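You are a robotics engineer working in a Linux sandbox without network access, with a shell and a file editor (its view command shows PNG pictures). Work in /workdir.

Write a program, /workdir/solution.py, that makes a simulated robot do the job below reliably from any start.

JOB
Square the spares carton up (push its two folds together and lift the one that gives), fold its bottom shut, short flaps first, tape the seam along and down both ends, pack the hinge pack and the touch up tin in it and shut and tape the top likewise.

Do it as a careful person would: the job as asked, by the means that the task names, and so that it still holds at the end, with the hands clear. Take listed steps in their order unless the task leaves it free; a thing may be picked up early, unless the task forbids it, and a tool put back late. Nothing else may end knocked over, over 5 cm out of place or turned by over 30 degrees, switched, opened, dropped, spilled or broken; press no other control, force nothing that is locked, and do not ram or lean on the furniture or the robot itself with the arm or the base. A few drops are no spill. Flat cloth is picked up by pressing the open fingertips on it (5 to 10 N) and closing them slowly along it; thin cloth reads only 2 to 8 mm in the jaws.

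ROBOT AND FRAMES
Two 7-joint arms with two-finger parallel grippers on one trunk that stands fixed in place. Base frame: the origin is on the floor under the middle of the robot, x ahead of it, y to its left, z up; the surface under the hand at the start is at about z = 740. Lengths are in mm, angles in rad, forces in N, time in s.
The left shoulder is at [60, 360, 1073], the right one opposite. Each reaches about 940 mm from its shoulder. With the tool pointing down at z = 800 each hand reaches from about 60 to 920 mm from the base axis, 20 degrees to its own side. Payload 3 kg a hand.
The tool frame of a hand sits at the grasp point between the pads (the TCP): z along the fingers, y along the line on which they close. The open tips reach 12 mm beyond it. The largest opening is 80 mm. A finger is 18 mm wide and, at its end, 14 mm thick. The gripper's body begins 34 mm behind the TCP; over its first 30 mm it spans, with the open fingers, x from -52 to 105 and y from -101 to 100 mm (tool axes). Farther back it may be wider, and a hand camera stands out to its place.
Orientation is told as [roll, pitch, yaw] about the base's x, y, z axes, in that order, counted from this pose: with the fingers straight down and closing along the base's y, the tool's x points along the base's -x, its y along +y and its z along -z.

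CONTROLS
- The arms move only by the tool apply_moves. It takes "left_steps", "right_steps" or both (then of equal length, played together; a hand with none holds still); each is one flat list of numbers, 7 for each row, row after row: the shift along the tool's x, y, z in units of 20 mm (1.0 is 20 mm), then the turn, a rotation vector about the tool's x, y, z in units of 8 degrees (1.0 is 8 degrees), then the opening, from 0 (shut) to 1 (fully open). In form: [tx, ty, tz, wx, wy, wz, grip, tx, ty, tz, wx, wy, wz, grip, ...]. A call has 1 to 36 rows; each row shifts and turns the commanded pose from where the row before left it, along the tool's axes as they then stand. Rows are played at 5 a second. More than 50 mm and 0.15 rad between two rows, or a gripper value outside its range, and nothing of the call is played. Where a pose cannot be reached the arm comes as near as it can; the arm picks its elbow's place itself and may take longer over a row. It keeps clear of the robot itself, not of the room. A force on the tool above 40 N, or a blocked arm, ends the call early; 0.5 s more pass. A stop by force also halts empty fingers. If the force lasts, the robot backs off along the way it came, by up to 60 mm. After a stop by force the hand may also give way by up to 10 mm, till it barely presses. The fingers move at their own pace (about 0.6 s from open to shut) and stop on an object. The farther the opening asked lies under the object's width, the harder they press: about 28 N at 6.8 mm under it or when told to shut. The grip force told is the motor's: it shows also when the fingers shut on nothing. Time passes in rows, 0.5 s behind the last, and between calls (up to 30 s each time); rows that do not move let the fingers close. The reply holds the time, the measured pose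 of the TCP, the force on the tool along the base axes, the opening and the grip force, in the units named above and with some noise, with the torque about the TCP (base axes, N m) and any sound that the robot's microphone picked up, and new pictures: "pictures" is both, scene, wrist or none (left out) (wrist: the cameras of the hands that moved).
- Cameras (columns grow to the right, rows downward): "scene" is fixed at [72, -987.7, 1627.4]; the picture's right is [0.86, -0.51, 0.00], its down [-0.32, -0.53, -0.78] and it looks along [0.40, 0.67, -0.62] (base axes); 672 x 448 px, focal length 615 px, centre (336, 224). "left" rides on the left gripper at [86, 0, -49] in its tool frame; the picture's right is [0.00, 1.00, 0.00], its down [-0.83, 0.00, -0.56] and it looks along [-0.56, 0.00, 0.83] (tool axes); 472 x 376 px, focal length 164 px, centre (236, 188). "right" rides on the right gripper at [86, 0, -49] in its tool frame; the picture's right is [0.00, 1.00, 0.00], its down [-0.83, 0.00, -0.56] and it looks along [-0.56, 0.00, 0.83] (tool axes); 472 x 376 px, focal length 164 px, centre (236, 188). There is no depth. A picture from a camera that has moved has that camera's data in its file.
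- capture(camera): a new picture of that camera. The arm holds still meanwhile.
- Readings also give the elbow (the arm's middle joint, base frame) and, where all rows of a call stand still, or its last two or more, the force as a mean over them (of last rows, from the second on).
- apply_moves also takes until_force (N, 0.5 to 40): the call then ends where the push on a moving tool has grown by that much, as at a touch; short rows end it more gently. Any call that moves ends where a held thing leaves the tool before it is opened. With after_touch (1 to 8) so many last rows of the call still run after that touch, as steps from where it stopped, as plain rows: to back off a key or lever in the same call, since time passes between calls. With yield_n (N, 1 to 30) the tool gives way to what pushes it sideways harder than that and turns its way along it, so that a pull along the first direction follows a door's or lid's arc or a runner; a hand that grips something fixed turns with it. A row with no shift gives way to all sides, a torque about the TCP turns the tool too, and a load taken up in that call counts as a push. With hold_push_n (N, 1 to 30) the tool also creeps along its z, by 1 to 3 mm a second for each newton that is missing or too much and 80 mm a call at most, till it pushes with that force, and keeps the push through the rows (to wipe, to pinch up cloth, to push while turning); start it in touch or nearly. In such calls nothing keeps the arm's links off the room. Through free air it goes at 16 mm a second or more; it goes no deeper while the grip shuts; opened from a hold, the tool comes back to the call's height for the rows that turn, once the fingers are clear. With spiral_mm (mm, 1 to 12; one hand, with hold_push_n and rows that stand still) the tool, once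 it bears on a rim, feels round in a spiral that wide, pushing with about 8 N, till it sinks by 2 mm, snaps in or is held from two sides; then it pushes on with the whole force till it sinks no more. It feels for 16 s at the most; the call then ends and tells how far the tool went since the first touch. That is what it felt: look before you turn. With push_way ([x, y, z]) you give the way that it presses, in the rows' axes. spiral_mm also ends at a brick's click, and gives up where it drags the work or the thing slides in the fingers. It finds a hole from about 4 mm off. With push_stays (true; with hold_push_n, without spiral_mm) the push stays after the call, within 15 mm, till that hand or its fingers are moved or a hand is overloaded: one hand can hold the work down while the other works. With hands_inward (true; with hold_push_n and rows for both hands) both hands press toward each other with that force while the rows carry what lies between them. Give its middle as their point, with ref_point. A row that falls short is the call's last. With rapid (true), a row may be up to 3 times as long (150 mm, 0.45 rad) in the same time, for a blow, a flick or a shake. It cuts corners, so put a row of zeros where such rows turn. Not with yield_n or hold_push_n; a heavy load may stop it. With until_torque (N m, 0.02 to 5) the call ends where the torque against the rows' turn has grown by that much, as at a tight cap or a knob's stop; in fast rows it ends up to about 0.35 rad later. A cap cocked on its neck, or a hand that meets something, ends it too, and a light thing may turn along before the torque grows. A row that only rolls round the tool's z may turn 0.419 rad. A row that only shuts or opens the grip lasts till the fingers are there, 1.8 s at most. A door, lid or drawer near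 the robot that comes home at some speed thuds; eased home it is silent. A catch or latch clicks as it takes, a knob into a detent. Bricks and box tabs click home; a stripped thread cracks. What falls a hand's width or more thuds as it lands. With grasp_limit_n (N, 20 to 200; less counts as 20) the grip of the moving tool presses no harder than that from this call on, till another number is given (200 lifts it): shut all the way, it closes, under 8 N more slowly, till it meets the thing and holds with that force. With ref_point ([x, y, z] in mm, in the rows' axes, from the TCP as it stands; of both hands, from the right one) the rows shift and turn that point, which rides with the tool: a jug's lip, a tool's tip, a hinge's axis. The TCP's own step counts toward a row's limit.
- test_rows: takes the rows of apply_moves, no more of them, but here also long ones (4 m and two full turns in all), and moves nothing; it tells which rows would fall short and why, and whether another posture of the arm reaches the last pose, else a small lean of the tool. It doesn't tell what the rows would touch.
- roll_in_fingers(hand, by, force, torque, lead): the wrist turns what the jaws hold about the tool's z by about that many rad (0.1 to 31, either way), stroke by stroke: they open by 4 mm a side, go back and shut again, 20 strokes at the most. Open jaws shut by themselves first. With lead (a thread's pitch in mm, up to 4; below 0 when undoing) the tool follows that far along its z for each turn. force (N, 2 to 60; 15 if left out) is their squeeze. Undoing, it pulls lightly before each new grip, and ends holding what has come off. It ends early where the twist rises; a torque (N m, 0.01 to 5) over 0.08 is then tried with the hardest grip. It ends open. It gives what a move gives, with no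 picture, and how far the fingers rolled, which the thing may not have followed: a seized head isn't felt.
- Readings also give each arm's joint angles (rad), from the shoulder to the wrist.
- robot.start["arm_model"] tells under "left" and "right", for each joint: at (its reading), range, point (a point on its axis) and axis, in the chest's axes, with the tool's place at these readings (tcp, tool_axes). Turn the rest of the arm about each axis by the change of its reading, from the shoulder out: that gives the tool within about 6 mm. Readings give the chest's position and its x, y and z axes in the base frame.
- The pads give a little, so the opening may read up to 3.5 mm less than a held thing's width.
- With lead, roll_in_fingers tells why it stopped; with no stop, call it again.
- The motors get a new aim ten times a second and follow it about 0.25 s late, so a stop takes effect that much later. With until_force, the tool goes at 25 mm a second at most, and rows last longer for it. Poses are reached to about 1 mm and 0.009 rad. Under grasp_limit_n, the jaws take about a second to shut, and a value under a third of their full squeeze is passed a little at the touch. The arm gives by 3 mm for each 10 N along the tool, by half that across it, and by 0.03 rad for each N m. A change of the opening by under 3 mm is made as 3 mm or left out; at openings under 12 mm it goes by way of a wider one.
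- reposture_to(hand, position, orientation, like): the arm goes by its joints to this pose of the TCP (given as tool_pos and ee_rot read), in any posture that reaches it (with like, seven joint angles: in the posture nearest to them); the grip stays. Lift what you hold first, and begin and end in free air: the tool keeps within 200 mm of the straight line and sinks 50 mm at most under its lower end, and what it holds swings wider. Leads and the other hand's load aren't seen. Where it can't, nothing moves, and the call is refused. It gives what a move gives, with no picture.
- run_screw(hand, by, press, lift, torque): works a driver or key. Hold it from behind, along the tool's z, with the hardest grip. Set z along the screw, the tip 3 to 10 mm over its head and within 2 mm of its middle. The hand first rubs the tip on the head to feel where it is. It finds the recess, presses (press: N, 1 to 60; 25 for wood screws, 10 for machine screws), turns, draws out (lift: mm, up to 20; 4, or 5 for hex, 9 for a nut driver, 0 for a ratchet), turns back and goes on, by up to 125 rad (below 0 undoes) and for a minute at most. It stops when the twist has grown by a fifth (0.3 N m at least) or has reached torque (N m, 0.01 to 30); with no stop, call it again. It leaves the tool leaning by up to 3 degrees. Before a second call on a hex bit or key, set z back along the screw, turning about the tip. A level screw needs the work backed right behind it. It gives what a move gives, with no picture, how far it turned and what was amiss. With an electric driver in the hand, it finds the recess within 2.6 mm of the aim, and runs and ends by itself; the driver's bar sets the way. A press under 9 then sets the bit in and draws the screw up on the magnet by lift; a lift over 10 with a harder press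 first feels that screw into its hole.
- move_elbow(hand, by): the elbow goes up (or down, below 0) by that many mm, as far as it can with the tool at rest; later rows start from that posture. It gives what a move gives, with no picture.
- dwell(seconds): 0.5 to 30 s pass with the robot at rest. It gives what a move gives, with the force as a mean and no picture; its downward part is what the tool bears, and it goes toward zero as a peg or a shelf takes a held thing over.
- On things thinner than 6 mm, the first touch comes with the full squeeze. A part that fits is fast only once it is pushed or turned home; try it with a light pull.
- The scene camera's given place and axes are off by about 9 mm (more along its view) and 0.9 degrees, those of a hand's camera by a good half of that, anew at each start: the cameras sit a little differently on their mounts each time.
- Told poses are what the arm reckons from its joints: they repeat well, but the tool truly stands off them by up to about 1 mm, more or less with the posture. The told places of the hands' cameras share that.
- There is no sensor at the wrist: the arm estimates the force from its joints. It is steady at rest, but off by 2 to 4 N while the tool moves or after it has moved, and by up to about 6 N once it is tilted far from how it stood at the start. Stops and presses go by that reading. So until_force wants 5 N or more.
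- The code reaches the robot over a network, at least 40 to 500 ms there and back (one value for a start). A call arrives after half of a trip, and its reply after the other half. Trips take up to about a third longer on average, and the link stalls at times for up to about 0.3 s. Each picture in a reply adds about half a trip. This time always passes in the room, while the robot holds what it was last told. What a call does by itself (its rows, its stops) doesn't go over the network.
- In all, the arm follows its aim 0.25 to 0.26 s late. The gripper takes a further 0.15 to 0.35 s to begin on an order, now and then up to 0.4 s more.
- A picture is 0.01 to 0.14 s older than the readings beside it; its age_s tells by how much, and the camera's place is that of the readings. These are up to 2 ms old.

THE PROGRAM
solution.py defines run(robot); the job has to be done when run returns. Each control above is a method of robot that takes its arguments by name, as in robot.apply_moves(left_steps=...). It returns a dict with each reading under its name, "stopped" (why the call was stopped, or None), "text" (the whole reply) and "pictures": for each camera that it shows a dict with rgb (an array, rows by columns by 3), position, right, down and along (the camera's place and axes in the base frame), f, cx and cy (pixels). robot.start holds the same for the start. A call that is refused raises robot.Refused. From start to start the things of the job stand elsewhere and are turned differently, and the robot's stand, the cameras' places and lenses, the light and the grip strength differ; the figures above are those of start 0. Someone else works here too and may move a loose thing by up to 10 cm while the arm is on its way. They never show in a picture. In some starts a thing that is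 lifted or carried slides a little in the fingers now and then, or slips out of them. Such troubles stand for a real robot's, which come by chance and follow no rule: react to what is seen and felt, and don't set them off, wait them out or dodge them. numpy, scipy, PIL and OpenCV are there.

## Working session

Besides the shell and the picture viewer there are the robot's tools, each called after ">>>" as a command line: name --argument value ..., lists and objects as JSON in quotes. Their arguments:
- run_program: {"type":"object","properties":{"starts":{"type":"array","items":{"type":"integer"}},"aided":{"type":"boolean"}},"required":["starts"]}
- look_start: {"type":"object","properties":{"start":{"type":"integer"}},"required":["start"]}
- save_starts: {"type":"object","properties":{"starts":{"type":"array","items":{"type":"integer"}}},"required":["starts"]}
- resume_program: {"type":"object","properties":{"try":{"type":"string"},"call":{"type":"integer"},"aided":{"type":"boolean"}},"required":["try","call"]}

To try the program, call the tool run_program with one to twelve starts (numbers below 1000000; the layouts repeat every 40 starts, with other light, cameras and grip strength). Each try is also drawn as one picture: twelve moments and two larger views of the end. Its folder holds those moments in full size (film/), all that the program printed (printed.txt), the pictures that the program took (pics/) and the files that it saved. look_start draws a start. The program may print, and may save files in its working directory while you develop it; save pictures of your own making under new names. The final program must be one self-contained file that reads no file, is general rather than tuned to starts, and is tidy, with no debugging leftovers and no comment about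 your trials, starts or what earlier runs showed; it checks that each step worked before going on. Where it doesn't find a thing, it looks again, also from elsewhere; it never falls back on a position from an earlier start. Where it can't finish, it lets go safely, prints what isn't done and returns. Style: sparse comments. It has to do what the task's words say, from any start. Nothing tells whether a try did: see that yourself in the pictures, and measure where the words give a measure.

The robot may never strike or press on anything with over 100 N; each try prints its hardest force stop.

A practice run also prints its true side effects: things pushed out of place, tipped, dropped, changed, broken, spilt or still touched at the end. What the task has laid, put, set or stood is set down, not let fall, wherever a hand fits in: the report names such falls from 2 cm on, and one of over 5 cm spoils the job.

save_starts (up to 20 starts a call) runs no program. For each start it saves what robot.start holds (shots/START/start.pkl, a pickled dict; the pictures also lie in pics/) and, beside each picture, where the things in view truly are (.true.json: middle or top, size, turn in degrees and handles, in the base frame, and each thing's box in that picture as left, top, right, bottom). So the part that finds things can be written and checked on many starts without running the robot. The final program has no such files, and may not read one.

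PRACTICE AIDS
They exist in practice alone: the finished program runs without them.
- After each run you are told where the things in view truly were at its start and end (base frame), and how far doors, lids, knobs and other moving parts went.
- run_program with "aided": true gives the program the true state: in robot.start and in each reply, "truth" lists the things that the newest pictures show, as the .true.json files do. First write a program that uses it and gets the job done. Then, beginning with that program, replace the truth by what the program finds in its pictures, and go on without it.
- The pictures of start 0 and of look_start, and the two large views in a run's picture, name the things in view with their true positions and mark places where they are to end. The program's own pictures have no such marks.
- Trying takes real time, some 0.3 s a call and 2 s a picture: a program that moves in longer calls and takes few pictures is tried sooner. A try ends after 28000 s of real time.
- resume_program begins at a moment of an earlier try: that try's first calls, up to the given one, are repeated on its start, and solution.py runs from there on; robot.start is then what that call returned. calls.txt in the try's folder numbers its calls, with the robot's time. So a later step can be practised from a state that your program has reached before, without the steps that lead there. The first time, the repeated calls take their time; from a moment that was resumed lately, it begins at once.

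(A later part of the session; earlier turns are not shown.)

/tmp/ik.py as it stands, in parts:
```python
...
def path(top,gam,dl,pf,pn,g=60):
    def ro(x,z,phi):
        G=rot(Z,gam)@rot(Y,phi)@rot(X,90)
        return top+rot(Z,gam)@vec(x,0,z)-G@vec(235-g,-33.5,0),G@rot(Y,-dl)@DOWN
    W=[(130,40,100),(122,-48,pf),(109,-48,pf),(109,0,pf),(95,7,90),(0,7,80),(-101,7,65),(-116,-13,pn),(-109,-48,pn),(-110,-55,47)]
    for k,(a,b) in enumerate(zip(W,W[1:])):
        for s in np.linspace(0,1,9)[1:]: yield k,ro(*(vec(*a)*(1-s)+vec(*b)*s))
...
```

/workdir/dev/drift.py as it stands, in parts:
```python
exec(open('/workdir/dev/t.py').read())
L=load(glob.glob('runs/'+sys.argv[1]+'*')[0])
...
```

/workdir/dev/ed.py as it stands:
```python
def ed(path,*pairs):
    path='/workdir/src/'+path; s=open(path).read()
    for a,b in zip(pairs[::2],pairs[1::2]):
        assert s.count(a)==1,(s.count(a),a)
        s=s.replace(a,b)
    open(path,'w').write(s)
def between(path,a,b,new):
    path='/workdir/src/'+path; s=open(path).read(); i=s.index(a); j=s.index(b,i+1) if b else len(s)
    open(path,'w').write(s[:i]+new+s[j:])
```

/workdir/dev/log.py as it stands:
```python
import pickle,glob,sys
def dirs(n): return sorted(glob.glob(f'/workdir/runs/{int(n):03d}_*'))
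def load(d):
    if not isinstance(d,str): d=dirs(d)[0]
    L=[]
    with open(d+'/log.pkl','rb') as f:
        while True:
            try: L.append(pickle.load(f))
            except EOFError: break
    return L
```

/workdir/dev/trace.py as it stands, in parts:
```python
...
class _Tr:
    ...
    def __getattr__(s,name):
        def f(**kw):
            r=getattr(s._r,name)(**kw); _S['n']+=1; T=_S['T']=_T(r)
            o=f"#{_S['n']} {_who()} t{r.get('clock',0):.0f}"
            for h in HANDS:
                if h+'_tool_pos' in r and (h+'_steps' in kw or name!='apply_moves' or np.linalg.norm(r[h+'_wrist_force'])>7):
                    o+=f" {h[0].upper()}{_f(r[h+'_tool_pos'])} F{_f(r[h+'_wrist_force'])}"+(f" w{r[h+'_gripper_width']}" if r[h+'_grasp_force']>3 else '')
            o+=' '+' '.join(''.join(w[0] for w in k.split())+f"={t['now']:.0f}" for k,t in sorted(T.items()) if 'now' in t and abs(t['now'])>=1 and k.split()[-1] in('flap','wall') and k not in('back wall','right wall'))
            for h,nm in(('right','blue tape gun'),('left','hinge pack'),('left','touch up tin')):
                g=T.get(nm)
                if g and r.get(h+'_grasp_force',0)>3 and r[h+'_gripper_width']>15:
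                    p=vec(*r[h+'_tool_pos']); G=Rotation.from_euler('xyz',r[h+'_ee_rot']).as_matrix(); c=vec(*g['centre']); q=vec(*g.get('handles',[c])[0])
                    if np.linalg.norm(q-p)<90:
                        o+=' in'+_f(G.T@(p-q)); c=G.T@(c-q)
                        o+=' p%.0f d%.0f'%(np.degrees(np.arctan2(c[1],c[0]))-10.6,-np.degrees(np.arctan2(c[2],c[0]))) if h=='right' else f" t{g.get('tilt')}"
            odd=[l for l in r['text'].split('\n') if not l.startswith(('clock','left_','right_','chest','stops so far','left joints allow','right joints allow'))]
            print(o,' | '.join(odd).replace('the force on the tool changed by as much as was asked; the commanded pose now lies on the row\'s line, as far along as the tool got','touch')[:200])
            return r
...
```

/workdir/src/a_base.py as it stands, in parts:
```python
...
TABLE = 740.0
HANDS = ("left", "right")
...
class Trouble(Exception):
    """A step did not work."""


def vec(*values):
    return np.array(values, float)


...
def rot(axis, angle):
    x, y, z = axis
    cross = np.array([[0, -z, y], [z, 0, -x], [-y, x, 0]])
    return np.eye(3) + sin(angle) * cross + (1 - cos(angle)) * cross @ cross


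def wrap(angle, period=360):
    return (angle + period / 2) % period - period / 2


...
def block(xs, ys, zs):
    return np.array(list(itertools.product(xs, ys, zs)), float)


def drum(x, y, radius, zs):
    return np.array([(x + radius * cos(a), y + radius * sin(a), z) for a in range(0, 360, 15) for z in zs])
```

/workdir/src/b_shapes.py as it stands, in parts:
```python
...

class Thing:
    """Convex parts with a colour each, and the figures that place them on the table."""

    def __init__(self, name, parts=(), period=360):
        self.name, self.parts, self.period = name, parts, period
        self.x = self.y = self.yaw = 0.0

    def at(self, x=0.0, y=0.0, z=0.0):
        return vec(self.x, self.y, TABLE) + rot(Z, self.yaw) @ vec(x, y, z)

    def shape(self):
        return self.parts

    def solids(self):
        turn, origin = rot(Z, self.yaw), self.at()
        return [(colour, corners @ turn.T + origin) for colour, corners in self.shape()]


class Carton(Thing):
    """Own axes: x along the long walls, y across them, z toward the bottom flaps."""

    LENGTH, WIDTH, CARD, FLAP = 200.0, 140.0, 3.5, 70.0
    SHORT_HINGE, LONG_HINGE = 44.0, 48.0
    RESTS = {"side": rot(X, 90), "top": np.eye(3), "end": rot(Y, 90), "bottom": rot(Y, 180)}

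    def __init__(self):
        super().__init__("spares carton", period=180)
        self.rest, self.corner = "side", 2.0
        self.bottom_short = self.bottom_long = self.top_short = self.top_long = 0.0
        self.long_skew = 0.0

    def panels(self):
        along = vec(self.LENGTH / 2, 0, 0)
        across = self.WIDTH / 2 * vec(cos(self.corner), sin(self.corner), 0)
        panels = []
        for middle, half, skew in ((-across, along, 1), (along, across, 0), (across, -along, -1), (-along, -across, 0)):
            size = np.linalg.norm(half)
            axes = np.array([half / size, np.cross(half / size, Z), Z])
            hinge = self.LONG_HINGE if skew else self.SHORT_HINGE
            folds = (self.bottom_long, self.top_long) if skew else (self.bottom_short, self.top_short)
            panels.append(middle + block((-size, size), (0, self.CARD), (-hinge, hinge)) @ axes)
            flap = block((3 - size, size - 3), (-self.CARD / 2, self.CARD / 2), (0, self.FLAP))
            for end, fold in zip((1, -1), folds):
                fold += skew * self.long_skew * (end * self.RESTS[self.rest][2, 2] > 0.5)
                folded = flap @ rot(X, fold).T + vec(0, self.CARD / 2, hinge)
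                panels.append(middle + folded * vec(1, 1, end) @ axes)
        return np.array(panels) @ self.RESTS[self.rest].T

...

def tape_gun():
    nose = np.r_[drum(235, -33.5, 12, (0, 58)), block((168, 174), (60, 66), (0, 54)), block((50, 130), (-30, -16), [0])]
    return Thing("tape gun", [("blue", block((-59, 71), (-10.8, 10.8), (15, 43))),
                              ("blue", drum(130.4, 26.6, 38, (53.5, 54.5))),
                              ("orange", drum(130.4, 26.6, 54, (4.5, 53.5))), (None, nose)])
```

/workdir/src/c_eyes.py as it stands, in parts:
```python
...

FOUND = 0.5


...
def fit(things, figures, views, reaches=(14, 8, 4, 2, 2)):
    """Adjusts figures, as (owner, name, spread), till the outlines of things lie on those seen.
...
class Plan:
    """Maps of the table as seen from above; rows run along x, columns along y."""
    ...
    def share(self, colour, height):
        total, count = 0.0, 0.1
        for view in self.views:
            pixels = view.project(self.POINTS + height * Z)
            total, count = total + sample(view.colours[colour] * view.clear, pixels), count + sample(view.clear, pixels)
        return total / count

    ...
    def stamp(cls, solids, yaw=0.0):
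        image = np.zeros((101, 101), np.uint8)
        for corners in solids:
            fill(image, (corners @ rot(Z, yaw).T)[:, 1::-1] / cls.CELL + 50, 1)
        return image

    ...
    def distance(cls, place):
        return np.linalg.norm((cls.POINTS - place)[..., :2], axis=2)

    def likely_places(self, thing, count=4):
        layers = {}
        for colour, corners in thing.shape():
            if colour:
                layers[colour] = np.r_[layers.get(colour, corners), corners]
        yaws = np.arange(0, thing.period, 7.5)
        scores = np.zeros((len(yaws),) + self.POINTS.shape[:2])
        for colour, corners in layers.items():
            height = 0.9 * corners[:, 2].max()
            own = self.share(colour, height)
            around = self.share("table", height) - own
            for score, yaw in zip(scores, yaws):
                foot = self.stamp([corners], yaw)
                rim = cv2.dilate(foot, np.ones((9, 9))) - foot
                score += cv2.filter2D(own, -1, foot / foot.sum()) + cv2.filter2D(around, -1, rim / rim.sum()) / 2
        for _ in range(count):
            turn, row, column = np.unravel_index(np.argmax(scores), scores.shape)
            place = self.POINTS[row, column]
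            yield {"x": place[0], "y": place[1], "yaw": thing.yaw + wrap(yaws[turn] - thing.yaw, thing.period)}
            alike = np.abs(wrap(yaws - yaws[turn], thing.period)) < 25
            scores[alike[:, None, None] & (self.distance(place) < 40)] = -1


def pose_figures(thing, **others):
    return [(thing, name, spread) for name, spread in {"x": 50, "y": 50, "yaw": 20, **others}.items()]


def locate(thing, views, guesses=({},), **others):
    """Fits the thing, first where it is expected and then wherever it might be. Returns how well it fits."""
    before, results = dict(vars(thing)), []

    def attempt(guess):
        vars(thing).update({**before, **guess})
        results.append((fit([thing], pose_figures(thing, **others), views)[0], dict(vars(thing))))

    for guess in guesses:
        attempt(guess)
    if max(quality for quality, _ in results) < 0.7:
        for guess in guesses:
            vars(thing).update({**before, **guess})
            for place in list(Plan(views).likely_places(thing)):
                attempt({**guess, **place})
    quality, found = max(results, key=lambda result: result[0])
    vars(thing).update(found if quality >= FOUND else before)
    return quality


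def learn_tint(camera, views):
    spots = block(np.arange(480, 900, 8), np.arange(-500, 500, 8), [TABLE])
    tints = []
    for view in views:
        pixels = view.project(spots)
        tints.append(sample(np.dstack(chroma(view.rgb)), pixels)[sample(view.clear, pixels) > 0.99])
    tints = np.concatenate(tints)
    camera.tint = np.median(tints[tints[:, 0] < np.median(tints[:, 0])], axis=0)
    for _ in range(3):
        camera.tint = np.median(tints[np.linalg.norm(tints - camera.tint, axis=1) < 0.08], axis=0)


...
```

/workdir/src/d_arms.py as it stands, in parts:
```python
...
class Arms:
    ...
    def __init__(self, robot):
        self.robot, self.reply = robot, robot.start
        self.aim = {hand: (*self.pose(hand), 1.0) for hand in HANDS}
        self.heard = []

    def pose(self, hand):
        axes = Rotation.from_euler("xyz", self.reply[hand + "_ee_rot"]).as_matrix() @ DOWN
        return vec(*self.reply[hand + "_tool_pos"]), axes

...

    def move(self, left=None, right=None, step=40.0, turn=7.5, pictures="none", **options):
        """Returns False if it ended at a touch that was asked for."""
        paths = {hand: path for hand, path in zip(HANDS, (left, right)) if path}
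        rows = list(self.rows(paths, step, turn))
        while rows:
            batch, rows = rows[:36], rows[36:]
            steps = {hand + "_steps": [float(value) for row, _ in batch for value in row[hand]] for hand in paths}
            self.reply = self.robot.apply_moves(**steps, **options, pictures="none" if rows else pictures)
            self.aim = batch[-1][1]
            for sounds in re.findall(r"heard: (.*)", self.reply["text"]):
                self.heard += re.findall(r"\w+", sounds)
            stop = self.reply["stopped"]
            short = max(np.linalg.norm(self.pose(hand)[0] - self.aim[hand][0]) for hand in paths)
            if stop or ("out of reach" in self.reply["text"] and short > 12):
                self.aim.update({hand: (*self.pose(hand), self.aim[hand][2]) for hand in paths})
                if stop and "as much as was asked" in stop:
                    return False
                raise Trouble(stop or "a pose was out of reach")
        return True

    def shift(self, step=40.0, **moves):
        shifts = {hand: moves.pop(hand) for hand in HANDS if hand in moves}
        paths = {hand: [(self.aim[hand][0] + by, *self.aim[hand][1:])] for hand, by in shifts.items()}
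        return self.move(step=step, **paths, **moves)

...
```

```bash
cd /workdir
python3 - <<'E'
exec(open('dev/ed.py').read())
ed('a_base.py','''    """A step did not work."""
''','''    """A step did not work."""


class Blocked(Trouble):
    """A hand could not go where it was sent."""
''')
between('b_shapes.py','class Thing:','class Carton','''class Thing:
    """Convex parts with a colour each, and the figures that place them on the table."""

    def __init__(self, name, parts=(), period=360, **rests):
        self.name, self.own_parts, self.period = name, parts, period
        self.rests = rests or {"base": np.eye(3)}
        self.rest = next(iter(self.rests))
        self.x = self.y = self.z = self.yaw = 0.0

    def at(self, x=0.0, y=0.0, z=0.0):
        return vec(self.x, self.y, TABLE + self.z) + rot(Z, self.yaw) @ vec(x, y, z)

    def parts(self):
        return self.own_parts

    def shape(self):
        parts = [(colour, corners @ self.rests[self.rest].T) for colour, corners in self.parts()]
        lowest = min(corners[:, 2].min() for _, corners in parts)
        return [(colour, corners - lowest * Z) for colour, corners in parts]

    def size(self):
        return np.ptp(np.concatenate([corners for _, corners in self.shape()]), axis=0)

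    def solids(self):
        turn, origin = rot(Z, self.yaw), self.at()
        return [(colour, corners @ turn.T + origin) for colour, corners in self.shape()]


''')
ed('b_shapes.py','''    RESTS = {"side": rot(X, 90), "top": np.eye(3), "end": rot(Y, 90), "bottom": rot(Y, 180)}
''','',
'super().__init__("spares carton", period=180)','super().__init__("spares carton", period=180, side=rot(X, 90), top=np.eye(3), end=rot(Y, 90), bottom=rot(Y, 180))',
'self.rest, self.corner = "side", 2.0','self.corner = 2.0',
'def panels(self)','def parts(self)','self.RESTS[self.rest][2, 2]','self.rests[self.rest][2, 2]')
between('b_shapes.py','        return np.array(panels) @','def tape_gun','''        return [("card", panel) for panel in panels]

    def middle(self):
        return self.at(z=-min((corners @ self.rests[self.rest][2]).min() for _, corners in self.parts()))

    def holds(self, thing):
        along, across, _ = rot(Z, -self.yaw) @ (thing.at() - self.at())
        return self.rest == "bottom" and abs(along) < self.LENGTH / 2 and abs(across) < self.WIDTH / 2


def hinge_pack():
    return Thing("hinge pack", [("pack", block((-24.7, 24.7), (-44.5, 44.5), (-19.25, 19.25)))], period=180,
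                 base=np.eye(3), side=rot(Y, 90), end=rot(X, 90))


def touch_up_tin():
    return Thing("touch up tin", [("tin", drum(0, 0, 28, (-28, 28)))], period=180, base=np.eye(3), side=rot(X, 90))


''')
between('c_eyes.py','    def likely_places','def pose_figures','''    def likely_places(self, thing, count=4):
        parts = [part for part in thing.shape() if part[0]]
        if len({colour for colour, _ in parts}) == 1:
            parts = [(parts[0][0], np.concatenate([corners for _, corners in parts]))]
        yaws = np.arange(0, thing.period, 7.5)
        scores = np.zeros((len(yaws),) + self.POINTS.shape[:2])
        for colour, corners in parts:
            height = 0.9 * corners[:, 2].max()
            own = self.share(colour, height)
            around = self.share("table", height) - own
            for score, yaw in zip(scores, yaws):
                foot = self.stamp([corners], yaw)
                rim = cv2.dilate(foot, np.ones((9, 9))) - foot
                score += cv2.filter2D(own, -1, foot / foot.sum()) + cv2.filter2D(around, -1, rim / rim.sum()) / 2
        for turned in itertools.islice(itertools.cycle((25, 360)), 2 * count):
            turn, row, column = np.unravel_index(np.argmax(scores), scores.shape)
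            place = self.POINTS[row, column]
            yield {"x": place[0], "y": place[1], "yaw": thing.yaw + wrap(yaws[turn] - thing.yaw, thing.period)}
            alike = np.abs(wrap(yaws - yaws[turn], thing.period)) < turned
            scores[alike[:, None, None] & (self.distance(place) < 40)] = -1


''')
between('c_eyes.py','def locate','def learn_tint','''def locate(thing, views, guesses=(), **others):
    """Fits the thing as it is expected, else as in the guesses, else wherever it might be. Returns how well it fits."""
    before, results = dict(vars(thing)), []

    def elsewhere():
        for guess in ({}, *guesses):
            vars(thing).update({**before, **guess})
            yield from [{**guess, **place} for place in Plan(views).likely_places(thing)]

    for trials in ([{}], guesses, elsewhere()):
        for trial in trials:
            vars(thing).update({**before, **trial})
            results.append((fit([thing], pose_figures(thing, **others), views)[0], dict(vars(thing))))
        quality, found = max(results, key=lambda result: result[0])
        if quality >= SURE:
            break
    vars(thing).update(found if quality >= FOUND else before)
    return quality


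''')
ed('c_eyes.py','FOUND = 0.5\n','FOUND, SURE = 0.5, 0.75\n')
ed('d_arms.py','        self.heard = []\n','        self.heard, self.trail = [], []\n')
between('d_arms.py','    def move(self','    def shift','''    def settle(self, hands):
        self.aim = {**self.aim, **{hand: (*self.pose(hand), self.aim[hand][2]) for hand in hands}}

    def move(self, left=None, right=None, step=40.0, turn=7.5, pictures="none", **options):
        """Returns False if it ended at a touch that was asked for."""
        paths = {hand: path for hand, path in zip(HANDS, (left, right)) if path}
        rows = list(self.rows(paths, step, turn))
        while rows:
            steps = {hand + "_steps": [float(value) for row, _ in rows[:36] for value in row[hand]] for hand in paths}
            self.reply = self.robot.apply_moves(**steps, **options, pictures="none" if rows[36:] else pictures)
            self.heard += re.findall(r"\\w+", " ".join(re.findall(r"heard: (.*)", self.reply["text"])))
            stop = self.reply["stopped"] or ""
            played = min(len(rows), 36, *map(int, re.findall(r"row (\\d+)", stop)))
            self.trail += [self.aim] + [aim for _, aim in rows[:played - 1]]
            self.aim, ahead, rows = rows[played - 1][1], rows[played - 1:], rows[played:]
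            short = max(np.linalg.norm(self.pose(hand)[0] - self.aim[hand][0]) for hand in paths)
            if not stop and not ("out of reach" in self.reply["text"] and short > 12):
                continue
            self.settle(paths)
            if "as much as was asked" in stop:
                return False
            if "left the tool" not in stop:
                raise Blocked(stop or "a pose was out of reach")
            if any(self.aim[hand][2] == 0 for hand in HANDS if hand + " hand" in stop):
                raise Trouble("it slipped out of the fingers")
            rows = list(self.rows({hand: [aim[hand] for _, aim in ahead] for hand in paths}, 40, 7.5))
        return True

    def retrace(self):
        """Goes back the way the hands came, which also undoes a grasp."""
        trail = self.trail[::-1]
        self.move(**{hand: [aim[hand] for aim in trail] for hand in HANDS})

    def look_from(self, **waypoints):
        self.move(**{hand: [waypoint] * 2 for hand, waypoint in waypoints.items()}, pictures="wrist")
        self.settle(waypoints)
        return {hand: self.reply["pictures"][hand] for hand in waypoints}

''')
E
grep -h -A3 "out of reach" runs/042*/out.txt | head -3 | cut -c1-400; python3 - <<'E'
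import sys; sys.path.insert(0,'/workdir/dev')
from log import *
import glob,re
seen=set()
for d in sorted(glob.glob('/workdir/runs/0[1-4]*')):
    try: L=load(d)
    except Exception as e: continue
    for n,r,kw in L:
        t=r if isinstance(r,str) else r['text']
        for l in t.split('\n'):
            if l.startswith(('clock','left_','right_','chest','stops so far','left joints allow','right joints allow','heard')): continue
            k=re.sub(r'left|right|[-\d.,]+|rows?','',l); k=re.sub(' +',' ',k)[:130]
            if k not in seen: seen.add(k); print(d[-11:],l[:330])
E
```

```text
#93 mv:1137 t245 R[699 -604 876] F[1 -0 -5] w22.1 bbf=40 fbf=40 lbf=86 lw=90 right hand out of reach, approached as far as the arm can: row 1 (row 1: the arm is stretched; short by 7.0 mm and 0.087 rad)
tape: a pose was out of reach
Traceback (most recent call last):
010_start36 stopped in row 12 (right hand): the force on the tool passed its limit at 151 N (the readings are from after the stop); the commanded pose is now the measured one
010_start36 right hand out of reach, approached as far as the arm can: row 6 (row 6: joint 5 at its end (1 is at the shoulder); short by 7.0 mm and 0.105 rad)
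011_start36 stopped in row 15 (right hand): the force on the tool changed by as much as was asked; the commanded pose now lies on the row's line, as far along as the tool got
011_start36 taken
012_start36 right hand out of reach, approached as far as the arm can: row 5 (row 5: the arm is stretched; short by 23.0 mm and 0.052 rad)
017_start36 left hand out of reach, approached as far as the arm can: row 3 (row 3: the arm would meet the other arm; short by 9.0 mm and 0.0 rad)
017_start36 the right forearm leant on something, up to 14 N
040_start36 stopped in row 3 (left hand): the held thing left the tool; the commanded pose is now the measured one
```

```bash
cd /workdir; ls -la src dev keep; wc -l src/*.py; cat dev/build.sh; cat dev/trace.py
```

```text
dev:
total 276
drwxr-xr-x  2 agent agent  4096 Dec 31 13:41 .
drwxr-xr-x 10 agent agent  4096 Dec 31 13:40 ..
-rw-r--r--  1 agent agent   339 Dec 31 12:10 build.sh
-rw-r--r--  1 agent agent   272 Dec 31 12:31 bx.sh
-rw-r--r--  1 agent agent   697 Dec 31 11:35 data.py
-rw-r--r--  1 agent agent   878 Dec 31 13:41 drift.py
-rw-r--r--  1 agent agent  2711 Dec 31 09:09 e1.py
-rw-r--r--  1 agent agent  8235 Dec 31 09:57 e10.py
-rw-r--r--  1 agent agent  7858 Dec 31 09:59 e11.py
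-rw-r--r--  1 agent agent  8917 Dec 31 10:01 e12.py
-rw-r--r--  1 agent agent  8995 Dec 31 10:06 e13.py
-rw-r--r--  1 agent agent 10159 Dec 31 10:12 e14.py
-rw-r--r--  1 agent agent  2003 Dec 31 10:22 e15.py
-rw-r--r--  1 agent agent   755 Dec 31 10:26 e16.py
-rw-r--r--  1 agent agent  2814 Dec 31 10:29 e17.py
-rw-r--r--  1 agent agent  3156 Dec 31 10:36 e18.py
-rw-r--r--  1 agent agent  1097 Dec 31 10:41 e19.py
-rw-r--r--  1 agent agent  1758 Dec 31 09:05 e2.py
-rw-r--r--  1 agent agent   860 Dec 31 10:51 e20.py
-rw-r--r--  1 agent agent  1299 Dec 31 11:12 e21.py
-rw-r--r--  1 agent agent  2703 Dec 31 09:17 e3.py
-rw-r--r--  1 agent agent  3744 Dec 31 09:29 e4.py
-rw-r--r--  1 agent agent  3849 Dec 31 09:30 e5.py
-rw-r--r--  1 agent agent  3879 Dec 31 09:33 e6.py
-rw-r--r--  1 agent agent  5900 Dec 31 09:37 e7.py
-rw-r--r--  1 agent agent  7138 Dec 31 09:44 e8.py
-rw-r--r--  1 agent agent  7934 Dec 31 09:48 e9.py
-rw-r--r--  1 agent agent   382 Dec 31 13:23 ed.py
-rw-r--r--  1 agent agent  1721 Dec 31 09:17 h1.py
-rw-r--r--  1 agent agent  8573 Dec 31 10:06 h12.py
-rw-r--r--  1 agent agent  2703 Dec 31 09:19 h3.py
-rw-r--r--  1 agent agent  3463 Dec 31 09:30 h4.py
-rw-r--r--  1 agent agent  5946 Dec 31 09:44 h7.py
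-rw-r--r--  1 agent agent  1659 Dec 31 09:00 kin.py
-rw-r--r--  1 agent agent   271 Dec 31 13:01 last.py
-rw-r--r--  1 agent agent    58 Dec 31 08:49 last.sh
-rw-r--r--  1 agent agent  4484 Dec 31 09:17 lib0.py
-rw-r--r--  1 agent agent   308 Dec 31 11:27 log.py
-rw-r--r--  1 agent agent   250 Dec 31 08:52 mk.sh
-rw-r--r--  1 agent agent   677 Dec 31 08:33 mont.py
-rw-r--r--  1 agent agent   206 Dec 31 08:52 o.sh
-rw-r--r--  1 agent agent   401 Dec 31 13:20 p.sh
-rw-r--r--  1 agent agent   984 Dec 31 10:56 plot.py
-rw-r--r--  1 agent agent  1501 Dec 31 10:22 rec.py
-rw-r--r--  1 agent agent   796 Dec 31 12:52 rips.py
-rw-r--r--  1 agent agent   278 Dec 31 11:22 s1.py
-rw-r--r--  1 agent agent  2037 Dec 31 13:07 t.py
-rw-r--r--  1 agent agent  3501 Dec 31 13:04 trace.py
-rw-r--r--  1 agent agent   237 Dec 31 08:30 truth.py
-rw-r--r--  1 agent agent  1461 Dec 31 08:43 vis.py
-rw-r--r--  1 agent agent  2258 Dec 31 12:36 x1.py
-rw-r--r--  1 agent agent  3452 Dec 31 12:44 x2.py
-rw-r--r--  1 agent agent  3713 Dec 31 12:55 x3.py

keep:
total 60
drwxr-xr-x  2 agent agent  4096 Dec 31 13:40 .
drwxr-xr-x 10 agent agent  4096 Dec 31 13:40 ..
-rw-r--r--  1 agent agent 52779 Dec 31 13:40 v047.py

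src:
total 72
drwxr-xr-x  2 agent agent  4096 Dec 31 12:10 .
drwxr-xr-x 10 agent agent  4096 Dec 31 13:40 ..
-rw-r--r--  1 agent agent  1278 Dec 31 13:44 a_base.py
-rw-r--r--  1 agent agent  3819 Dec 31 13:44 b_shapes.py
-rw-r--r--  1 agent agent 13267 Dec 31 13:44 c_eyes.py
-rw-r--r--  1 agent agent  5929 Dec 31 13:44 d_arms.py
-rw-r--r--  1 agent agent  3813 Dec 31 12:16 e_site.py
-rw-r--r--  1 agent agent 26546 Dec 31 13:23 f_job.py
   61 src/a_base.py
   83 src/b_shapes.py
  276 src/c_eyes.py
  125 src/d_arms.py
   63 src/e_site.py
  517 src/f_job.py
 1125 total
# usage: build.sh [final | run# to replay from]
cd /workdir
cat src/*.py > solution.py
[ "$1" = final ] && exit
src=$( [ -n "$1" ] && ls -d /workdir/runs/$1* )
cat dev/trace.py >> solution.py; echo "_SRC='$src/log.pkl'" >> solution.py; cat dev/rec.py >> solution.py; echo $src
python3 -c "import ast;ast.parse(open('solution.py').read())"

# ---- development only: tracing
import sys as _sys, pickle as _pk
np.set_printoptions(precision=1,suppress=True,linewidth=250)
_S=dict(n=0,T={},arms=None)
def _f(v): return '['+' '.join(f'{x:.0f}' for x in v)+']'
def _who():
    f=_sys._getframe(2); o=[]
    while f:
        if f.f_code.co_name not in('move','_move','shift','grip','opposed','_locate','f','apply_moves','<lambda>'): return f'{f.f_code.co_name}:{f.f_lineno}'
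        f=f.f_back
def _T(r): return {t['name'].replace('spares carton ','').replace('spares carton','front wall'):t for t in r.get('truth',[])}
class _Tr:
    def __init__(s,r): s._r=r; s.start=r.start; s.Refused=r.Refused
    def __getattr__(s,name):
        def f(**kw):
            r=getattr(s._r,name)(**kw); _S['n']+=1; T=_S['T']=_T(r)
            o=f"#{_S['n']} {_who()} t{r.get('clock',0):.0f}"
            for h in HANDS:
                if h+'_tool_pos' in r and (h+'_steps' in kw or name!='apply_moves' or np.linalg.norm(r[h+'_wrist_force'])>7):
                    o+=f" {h[0].upper()}{_f(r[h+'_tool_pos'])} F{_f(r[h+'_wrist_force'])}"+(f" w{r[h+'_gripper_width']}" if r[h+'_grasp_force']>3 else '')
            o+=' '+' '.join(''.join(w[0] for w in k.split())+f"={t['now']:.0f}" for k,t in sorted(T.items()) if 'now' in t and abs(t['now'])>=1 and k.split()[-1] in('flap','wall') and k not in('back wall','right wall'))
            for h,nm in(('right','blue tape gun'),('left','hinge pack'),('left','touch up tin')):
                g=T.get(nm)
                if g and r.get(h+'_grasp_force',0)>3 and r[h+'_gripper_width']>15:
                    p=vec(*r[h+'_tool_pos']); G=Rotation.from_euler('xyz',r[h+'_ee_rot']).as_matrix(); c=vec(*g['centre']); q=vec(*g.get('handles',[c])[0])
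                    if np.linalg.norm(q-p)<90:
                        o+=' in'+_f(G.T@(p-q)); c=G.T@(c-q)
                        o+=' p%.0f d%.0f'%(np.degrees(np.arctan2(c[1],c[0]))-10.6,-np.degrees(np.arctan2(c[2],c[0]))) if h=='right' else f" t{g.get('tilt')}"
            odd=[l for l in r['text'].split('\n') if not l.startswith(('clock','left_','right_','chest','stops so far','left joints allow','right joints allow'))]
            print(o,' | '.join(odd).replace('the force on the tool changed by as much as was asked; the commanded pose now lies on the row\'s line, as far along as the tool got','touch')[:200])
            return r
        return f
def _true(thing):
    T=_S['T']
    if thing.name=='spares carton':
        for a,b in(('front wall','back wall'),('left wall','right wall')):
            if a in T and b in T:
                p,q=vec(*T[a]['centre']),vec(*T[b]['centre']); y=T.get('front wall',{}).get('yaw',np.nan)
                return np.r_[(p+q)[:2]/2,y]
        return
    t=T.get({'tape gun':'blue tape gun'}.get(thing.name,thing.name))
    if t: return np.r_[(t['handles'][0] if 'handles' in t else t['centre'])[:2],t['yaw']]
_locate0=locate
def _locate(thing,views,guesses=({},),**others):
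    before=dict(vars(thing)); q=_locate0(thing,views,guesses,**others); t=_true(thing); p=vec(thing.x,thing.y,thing.yaw)
    print(f"   SEE {thing.name} q{q:.2f} {p}",{k:round(getattr(thing,k)) for k in others},'' if t is None else f'err {wrap(p-t,vec(9999,9999,min(90,thing.period)))}')
    with open('see.pkl','ab') as f: _pk.dump(dict(n=_S['n'],before=before,after=dict(vars(thing)),q=q,guesses=guesses,others=others,cams=[dict(vars(v.camera)) for v in views],who=_who()),f)
    return q
locate=_locate
_run0=run
def run(robot): _run0(_Tr(robot))
```

```bash
cd /workdir; cat src/a_base.py src/b_shapes.py
```

```text
"""Squares up the spares carton, tapes its bottom, packs it and tapes its top.

Lengths are in mm and angles in degrees, in the base frame unless said otherwise.
"""
import collections
import functools
import itertools
import re

import cv2
import numpy as np
from scipy.spatial.transform import Rotation

TABLE = 740.0
HANDS = ("left", "right")
X, Y, Z = np.eye(3)
DOWN = np.diag([-1.0, 1.0, -1.0])


class Trouble(Exception):
    """A step did not work."""


class Blocked(Trouble):
    """A hand could not go where it was sent."""


def vec(*values):
    return np.array(values, float)


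def sin(angle):
    return np.sin(np.radians(angle))


def cos(angle):
    return np.cos(np.radians(angle))


def rot(axis, angle):
    x, y, z = axis
    cross = np.array([[0, -z, y], [z, 0, -x], [-y, x, 0]])
    return np.eye(3) + sin(angle) * cross + (1 - cos(angle)) * cross @ cross


def wrap(angle, period=360):
    return (angle + period / 2) % period - period / 2


def ramp(value, zero, one):
    return np.clip((value - zero) / (one - zero), 0, 1)


def block(xs, ys, zs):
    return np.array(list(itertools.product(xs, ys, zs)), float)


def drum(x, y, radius, zs):
    return np.array([(x + radius * cos(a), y + radius * sin(a), z) for a in range(0, 360, 15) for z in zs])


# ---------------------------------------------------------------- the things

class Thing:
    """Convex parts with a colour each, and the figures that place them on the table."""

    def __init__(self, name, parts=(), period=360, **rests):
        self.name, self.own_parts, self.period = name, parts, period
        self.rests = rests or {"base": np.eye(3)}
        self.rest = next(iter(self.rests))
        self.x = self.y = self.z = self.yaw = 0.0

    def at(self, x=0.0, y=0.0, z=0.0):
        return vec(self.x, self.y, TABLE + self.z) + rot(Z, self.yaw) @ vec(x, y, z)

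    def parts(self):
        return self.own_parts

    def shape(self):
        parts = [(colour, corners @ self.rests[self.rest].T) for colour, corners in self.parts()]
        lowest = min(corners[:, 2].min() for _, corners in parts)
        return [(colour, corners - lowest * Z) for colour, corners in parts]

    def size(self):
        return np.ptp(np.concatenate([corners for _, corners in self.shape()]), axis=0)

    def solids(self):
        turn, origin = rot(Z, self.yaw), self.at()
        return [(colour, corners @ turn.T + origin) for colour, corners in self.shape()]


class Carton(Thing):
    """Own axes: x along the long walls, y across them, z toward the bottom flaps."""

    LENGTH, WIDTH, CARD, FLAP = 200.0, 140.0, 3.5, 70.0
    SHORT_HINGE, LONG_HINGE = 44.0, 48.0

    def __init__(self):
        super().__init__("spares carton", period=180, side=rot(X, 90), top=np.eye(3), end=rot(Y, 90), bottom=rot(Y, 180))
        self.corner = 2.0
        self.bottom_short = self.bottom_long = self.top_short = self.top_long = 0.0
        self.long_skew = 0.0

    def parts(self):
        along = vec(self.LENGTH / 2, 0, 0)
        across = self.WIDTH / 2 * vec(cos(self.corner), sin(self.corner), 0)
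        panels = []
        for middle, half, skew in ((-across, along, 1), (along, across, 0), (across, -along, -1), (-along, -across, 0)):
            size = np.linalg.norm(half)
            axes = np.array([half / size, np.cross(half / size, Z), Z])
            hinge = self.LONG_HINGE if skew else self.SHORT_HINGE
            folds = (self.bottom_long, self.top_long) if skew else (self.bottom_short, self.top_short)
            panels.append(middle + block((-size, size), (0, self.CARD), (-hinge, hinge)) @ axes)
            flap = block((3 - size, size - 3), (-self.CARD / 2, self.CARD / 2), (0, self.FLAP))
            for end, fold in zip((1, -1), folds):
                fold += skew * self.long_skew * (end * self.rests[self.rest][2, 2] > 0.5)
                folded = flap @ rot(X, fold).T + vec(0, self.CARD / 2, hinge)
                panels.append(middle + folded * vec(1, 1, end) @ axes)
        return [("card", panel) for panel in panels]

    def middle(self):
        return self.at(z=-min((corners @ self.rests[self.rest][2]).min() for _, corners in self.parts()))

    def holds(self, thing):
        along, across, _ = rot(Z, -self.yaw) @ (thing.at() - self.at())
        return self.rest == "bottom" and abs(along) < self.LENGTH / 2 and abs(across) < self.WIDTH / 2


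def hinge_pack():
    return Thing("hinge pack", [("pack", block((-24.7, 24.7), (-44.5, 44.5), (-19.25, 19.25)))], period=180,
                 base=np.eye(3), side=rot(Y, 90), end=rot(X, 90))


def touch_up_tin():
    return Thing("touch up tin", [("tin", drum(0, 0, 28, (-28, 28)))], period=180, base=np.eye(3), side=rot(X, 90))


def tape_gun():
    nose = np.r_[drum(235, -33.5, 12, (0, 58)), block((168, 174), (60, 66), (0, 54)), block((50, 130), (-30, -16), [0])]
    return Thing("tape gun", [("blue", block((-59, 71), (-10.8, 10.8), (15, 43))),
                              ("blue", drum(130.4, 26.6, 38, (53.5, 54.5))),
                              ("orange", drum(130.4, 26.6, 54, (4.5, 53.5))), (None, nose)])
```

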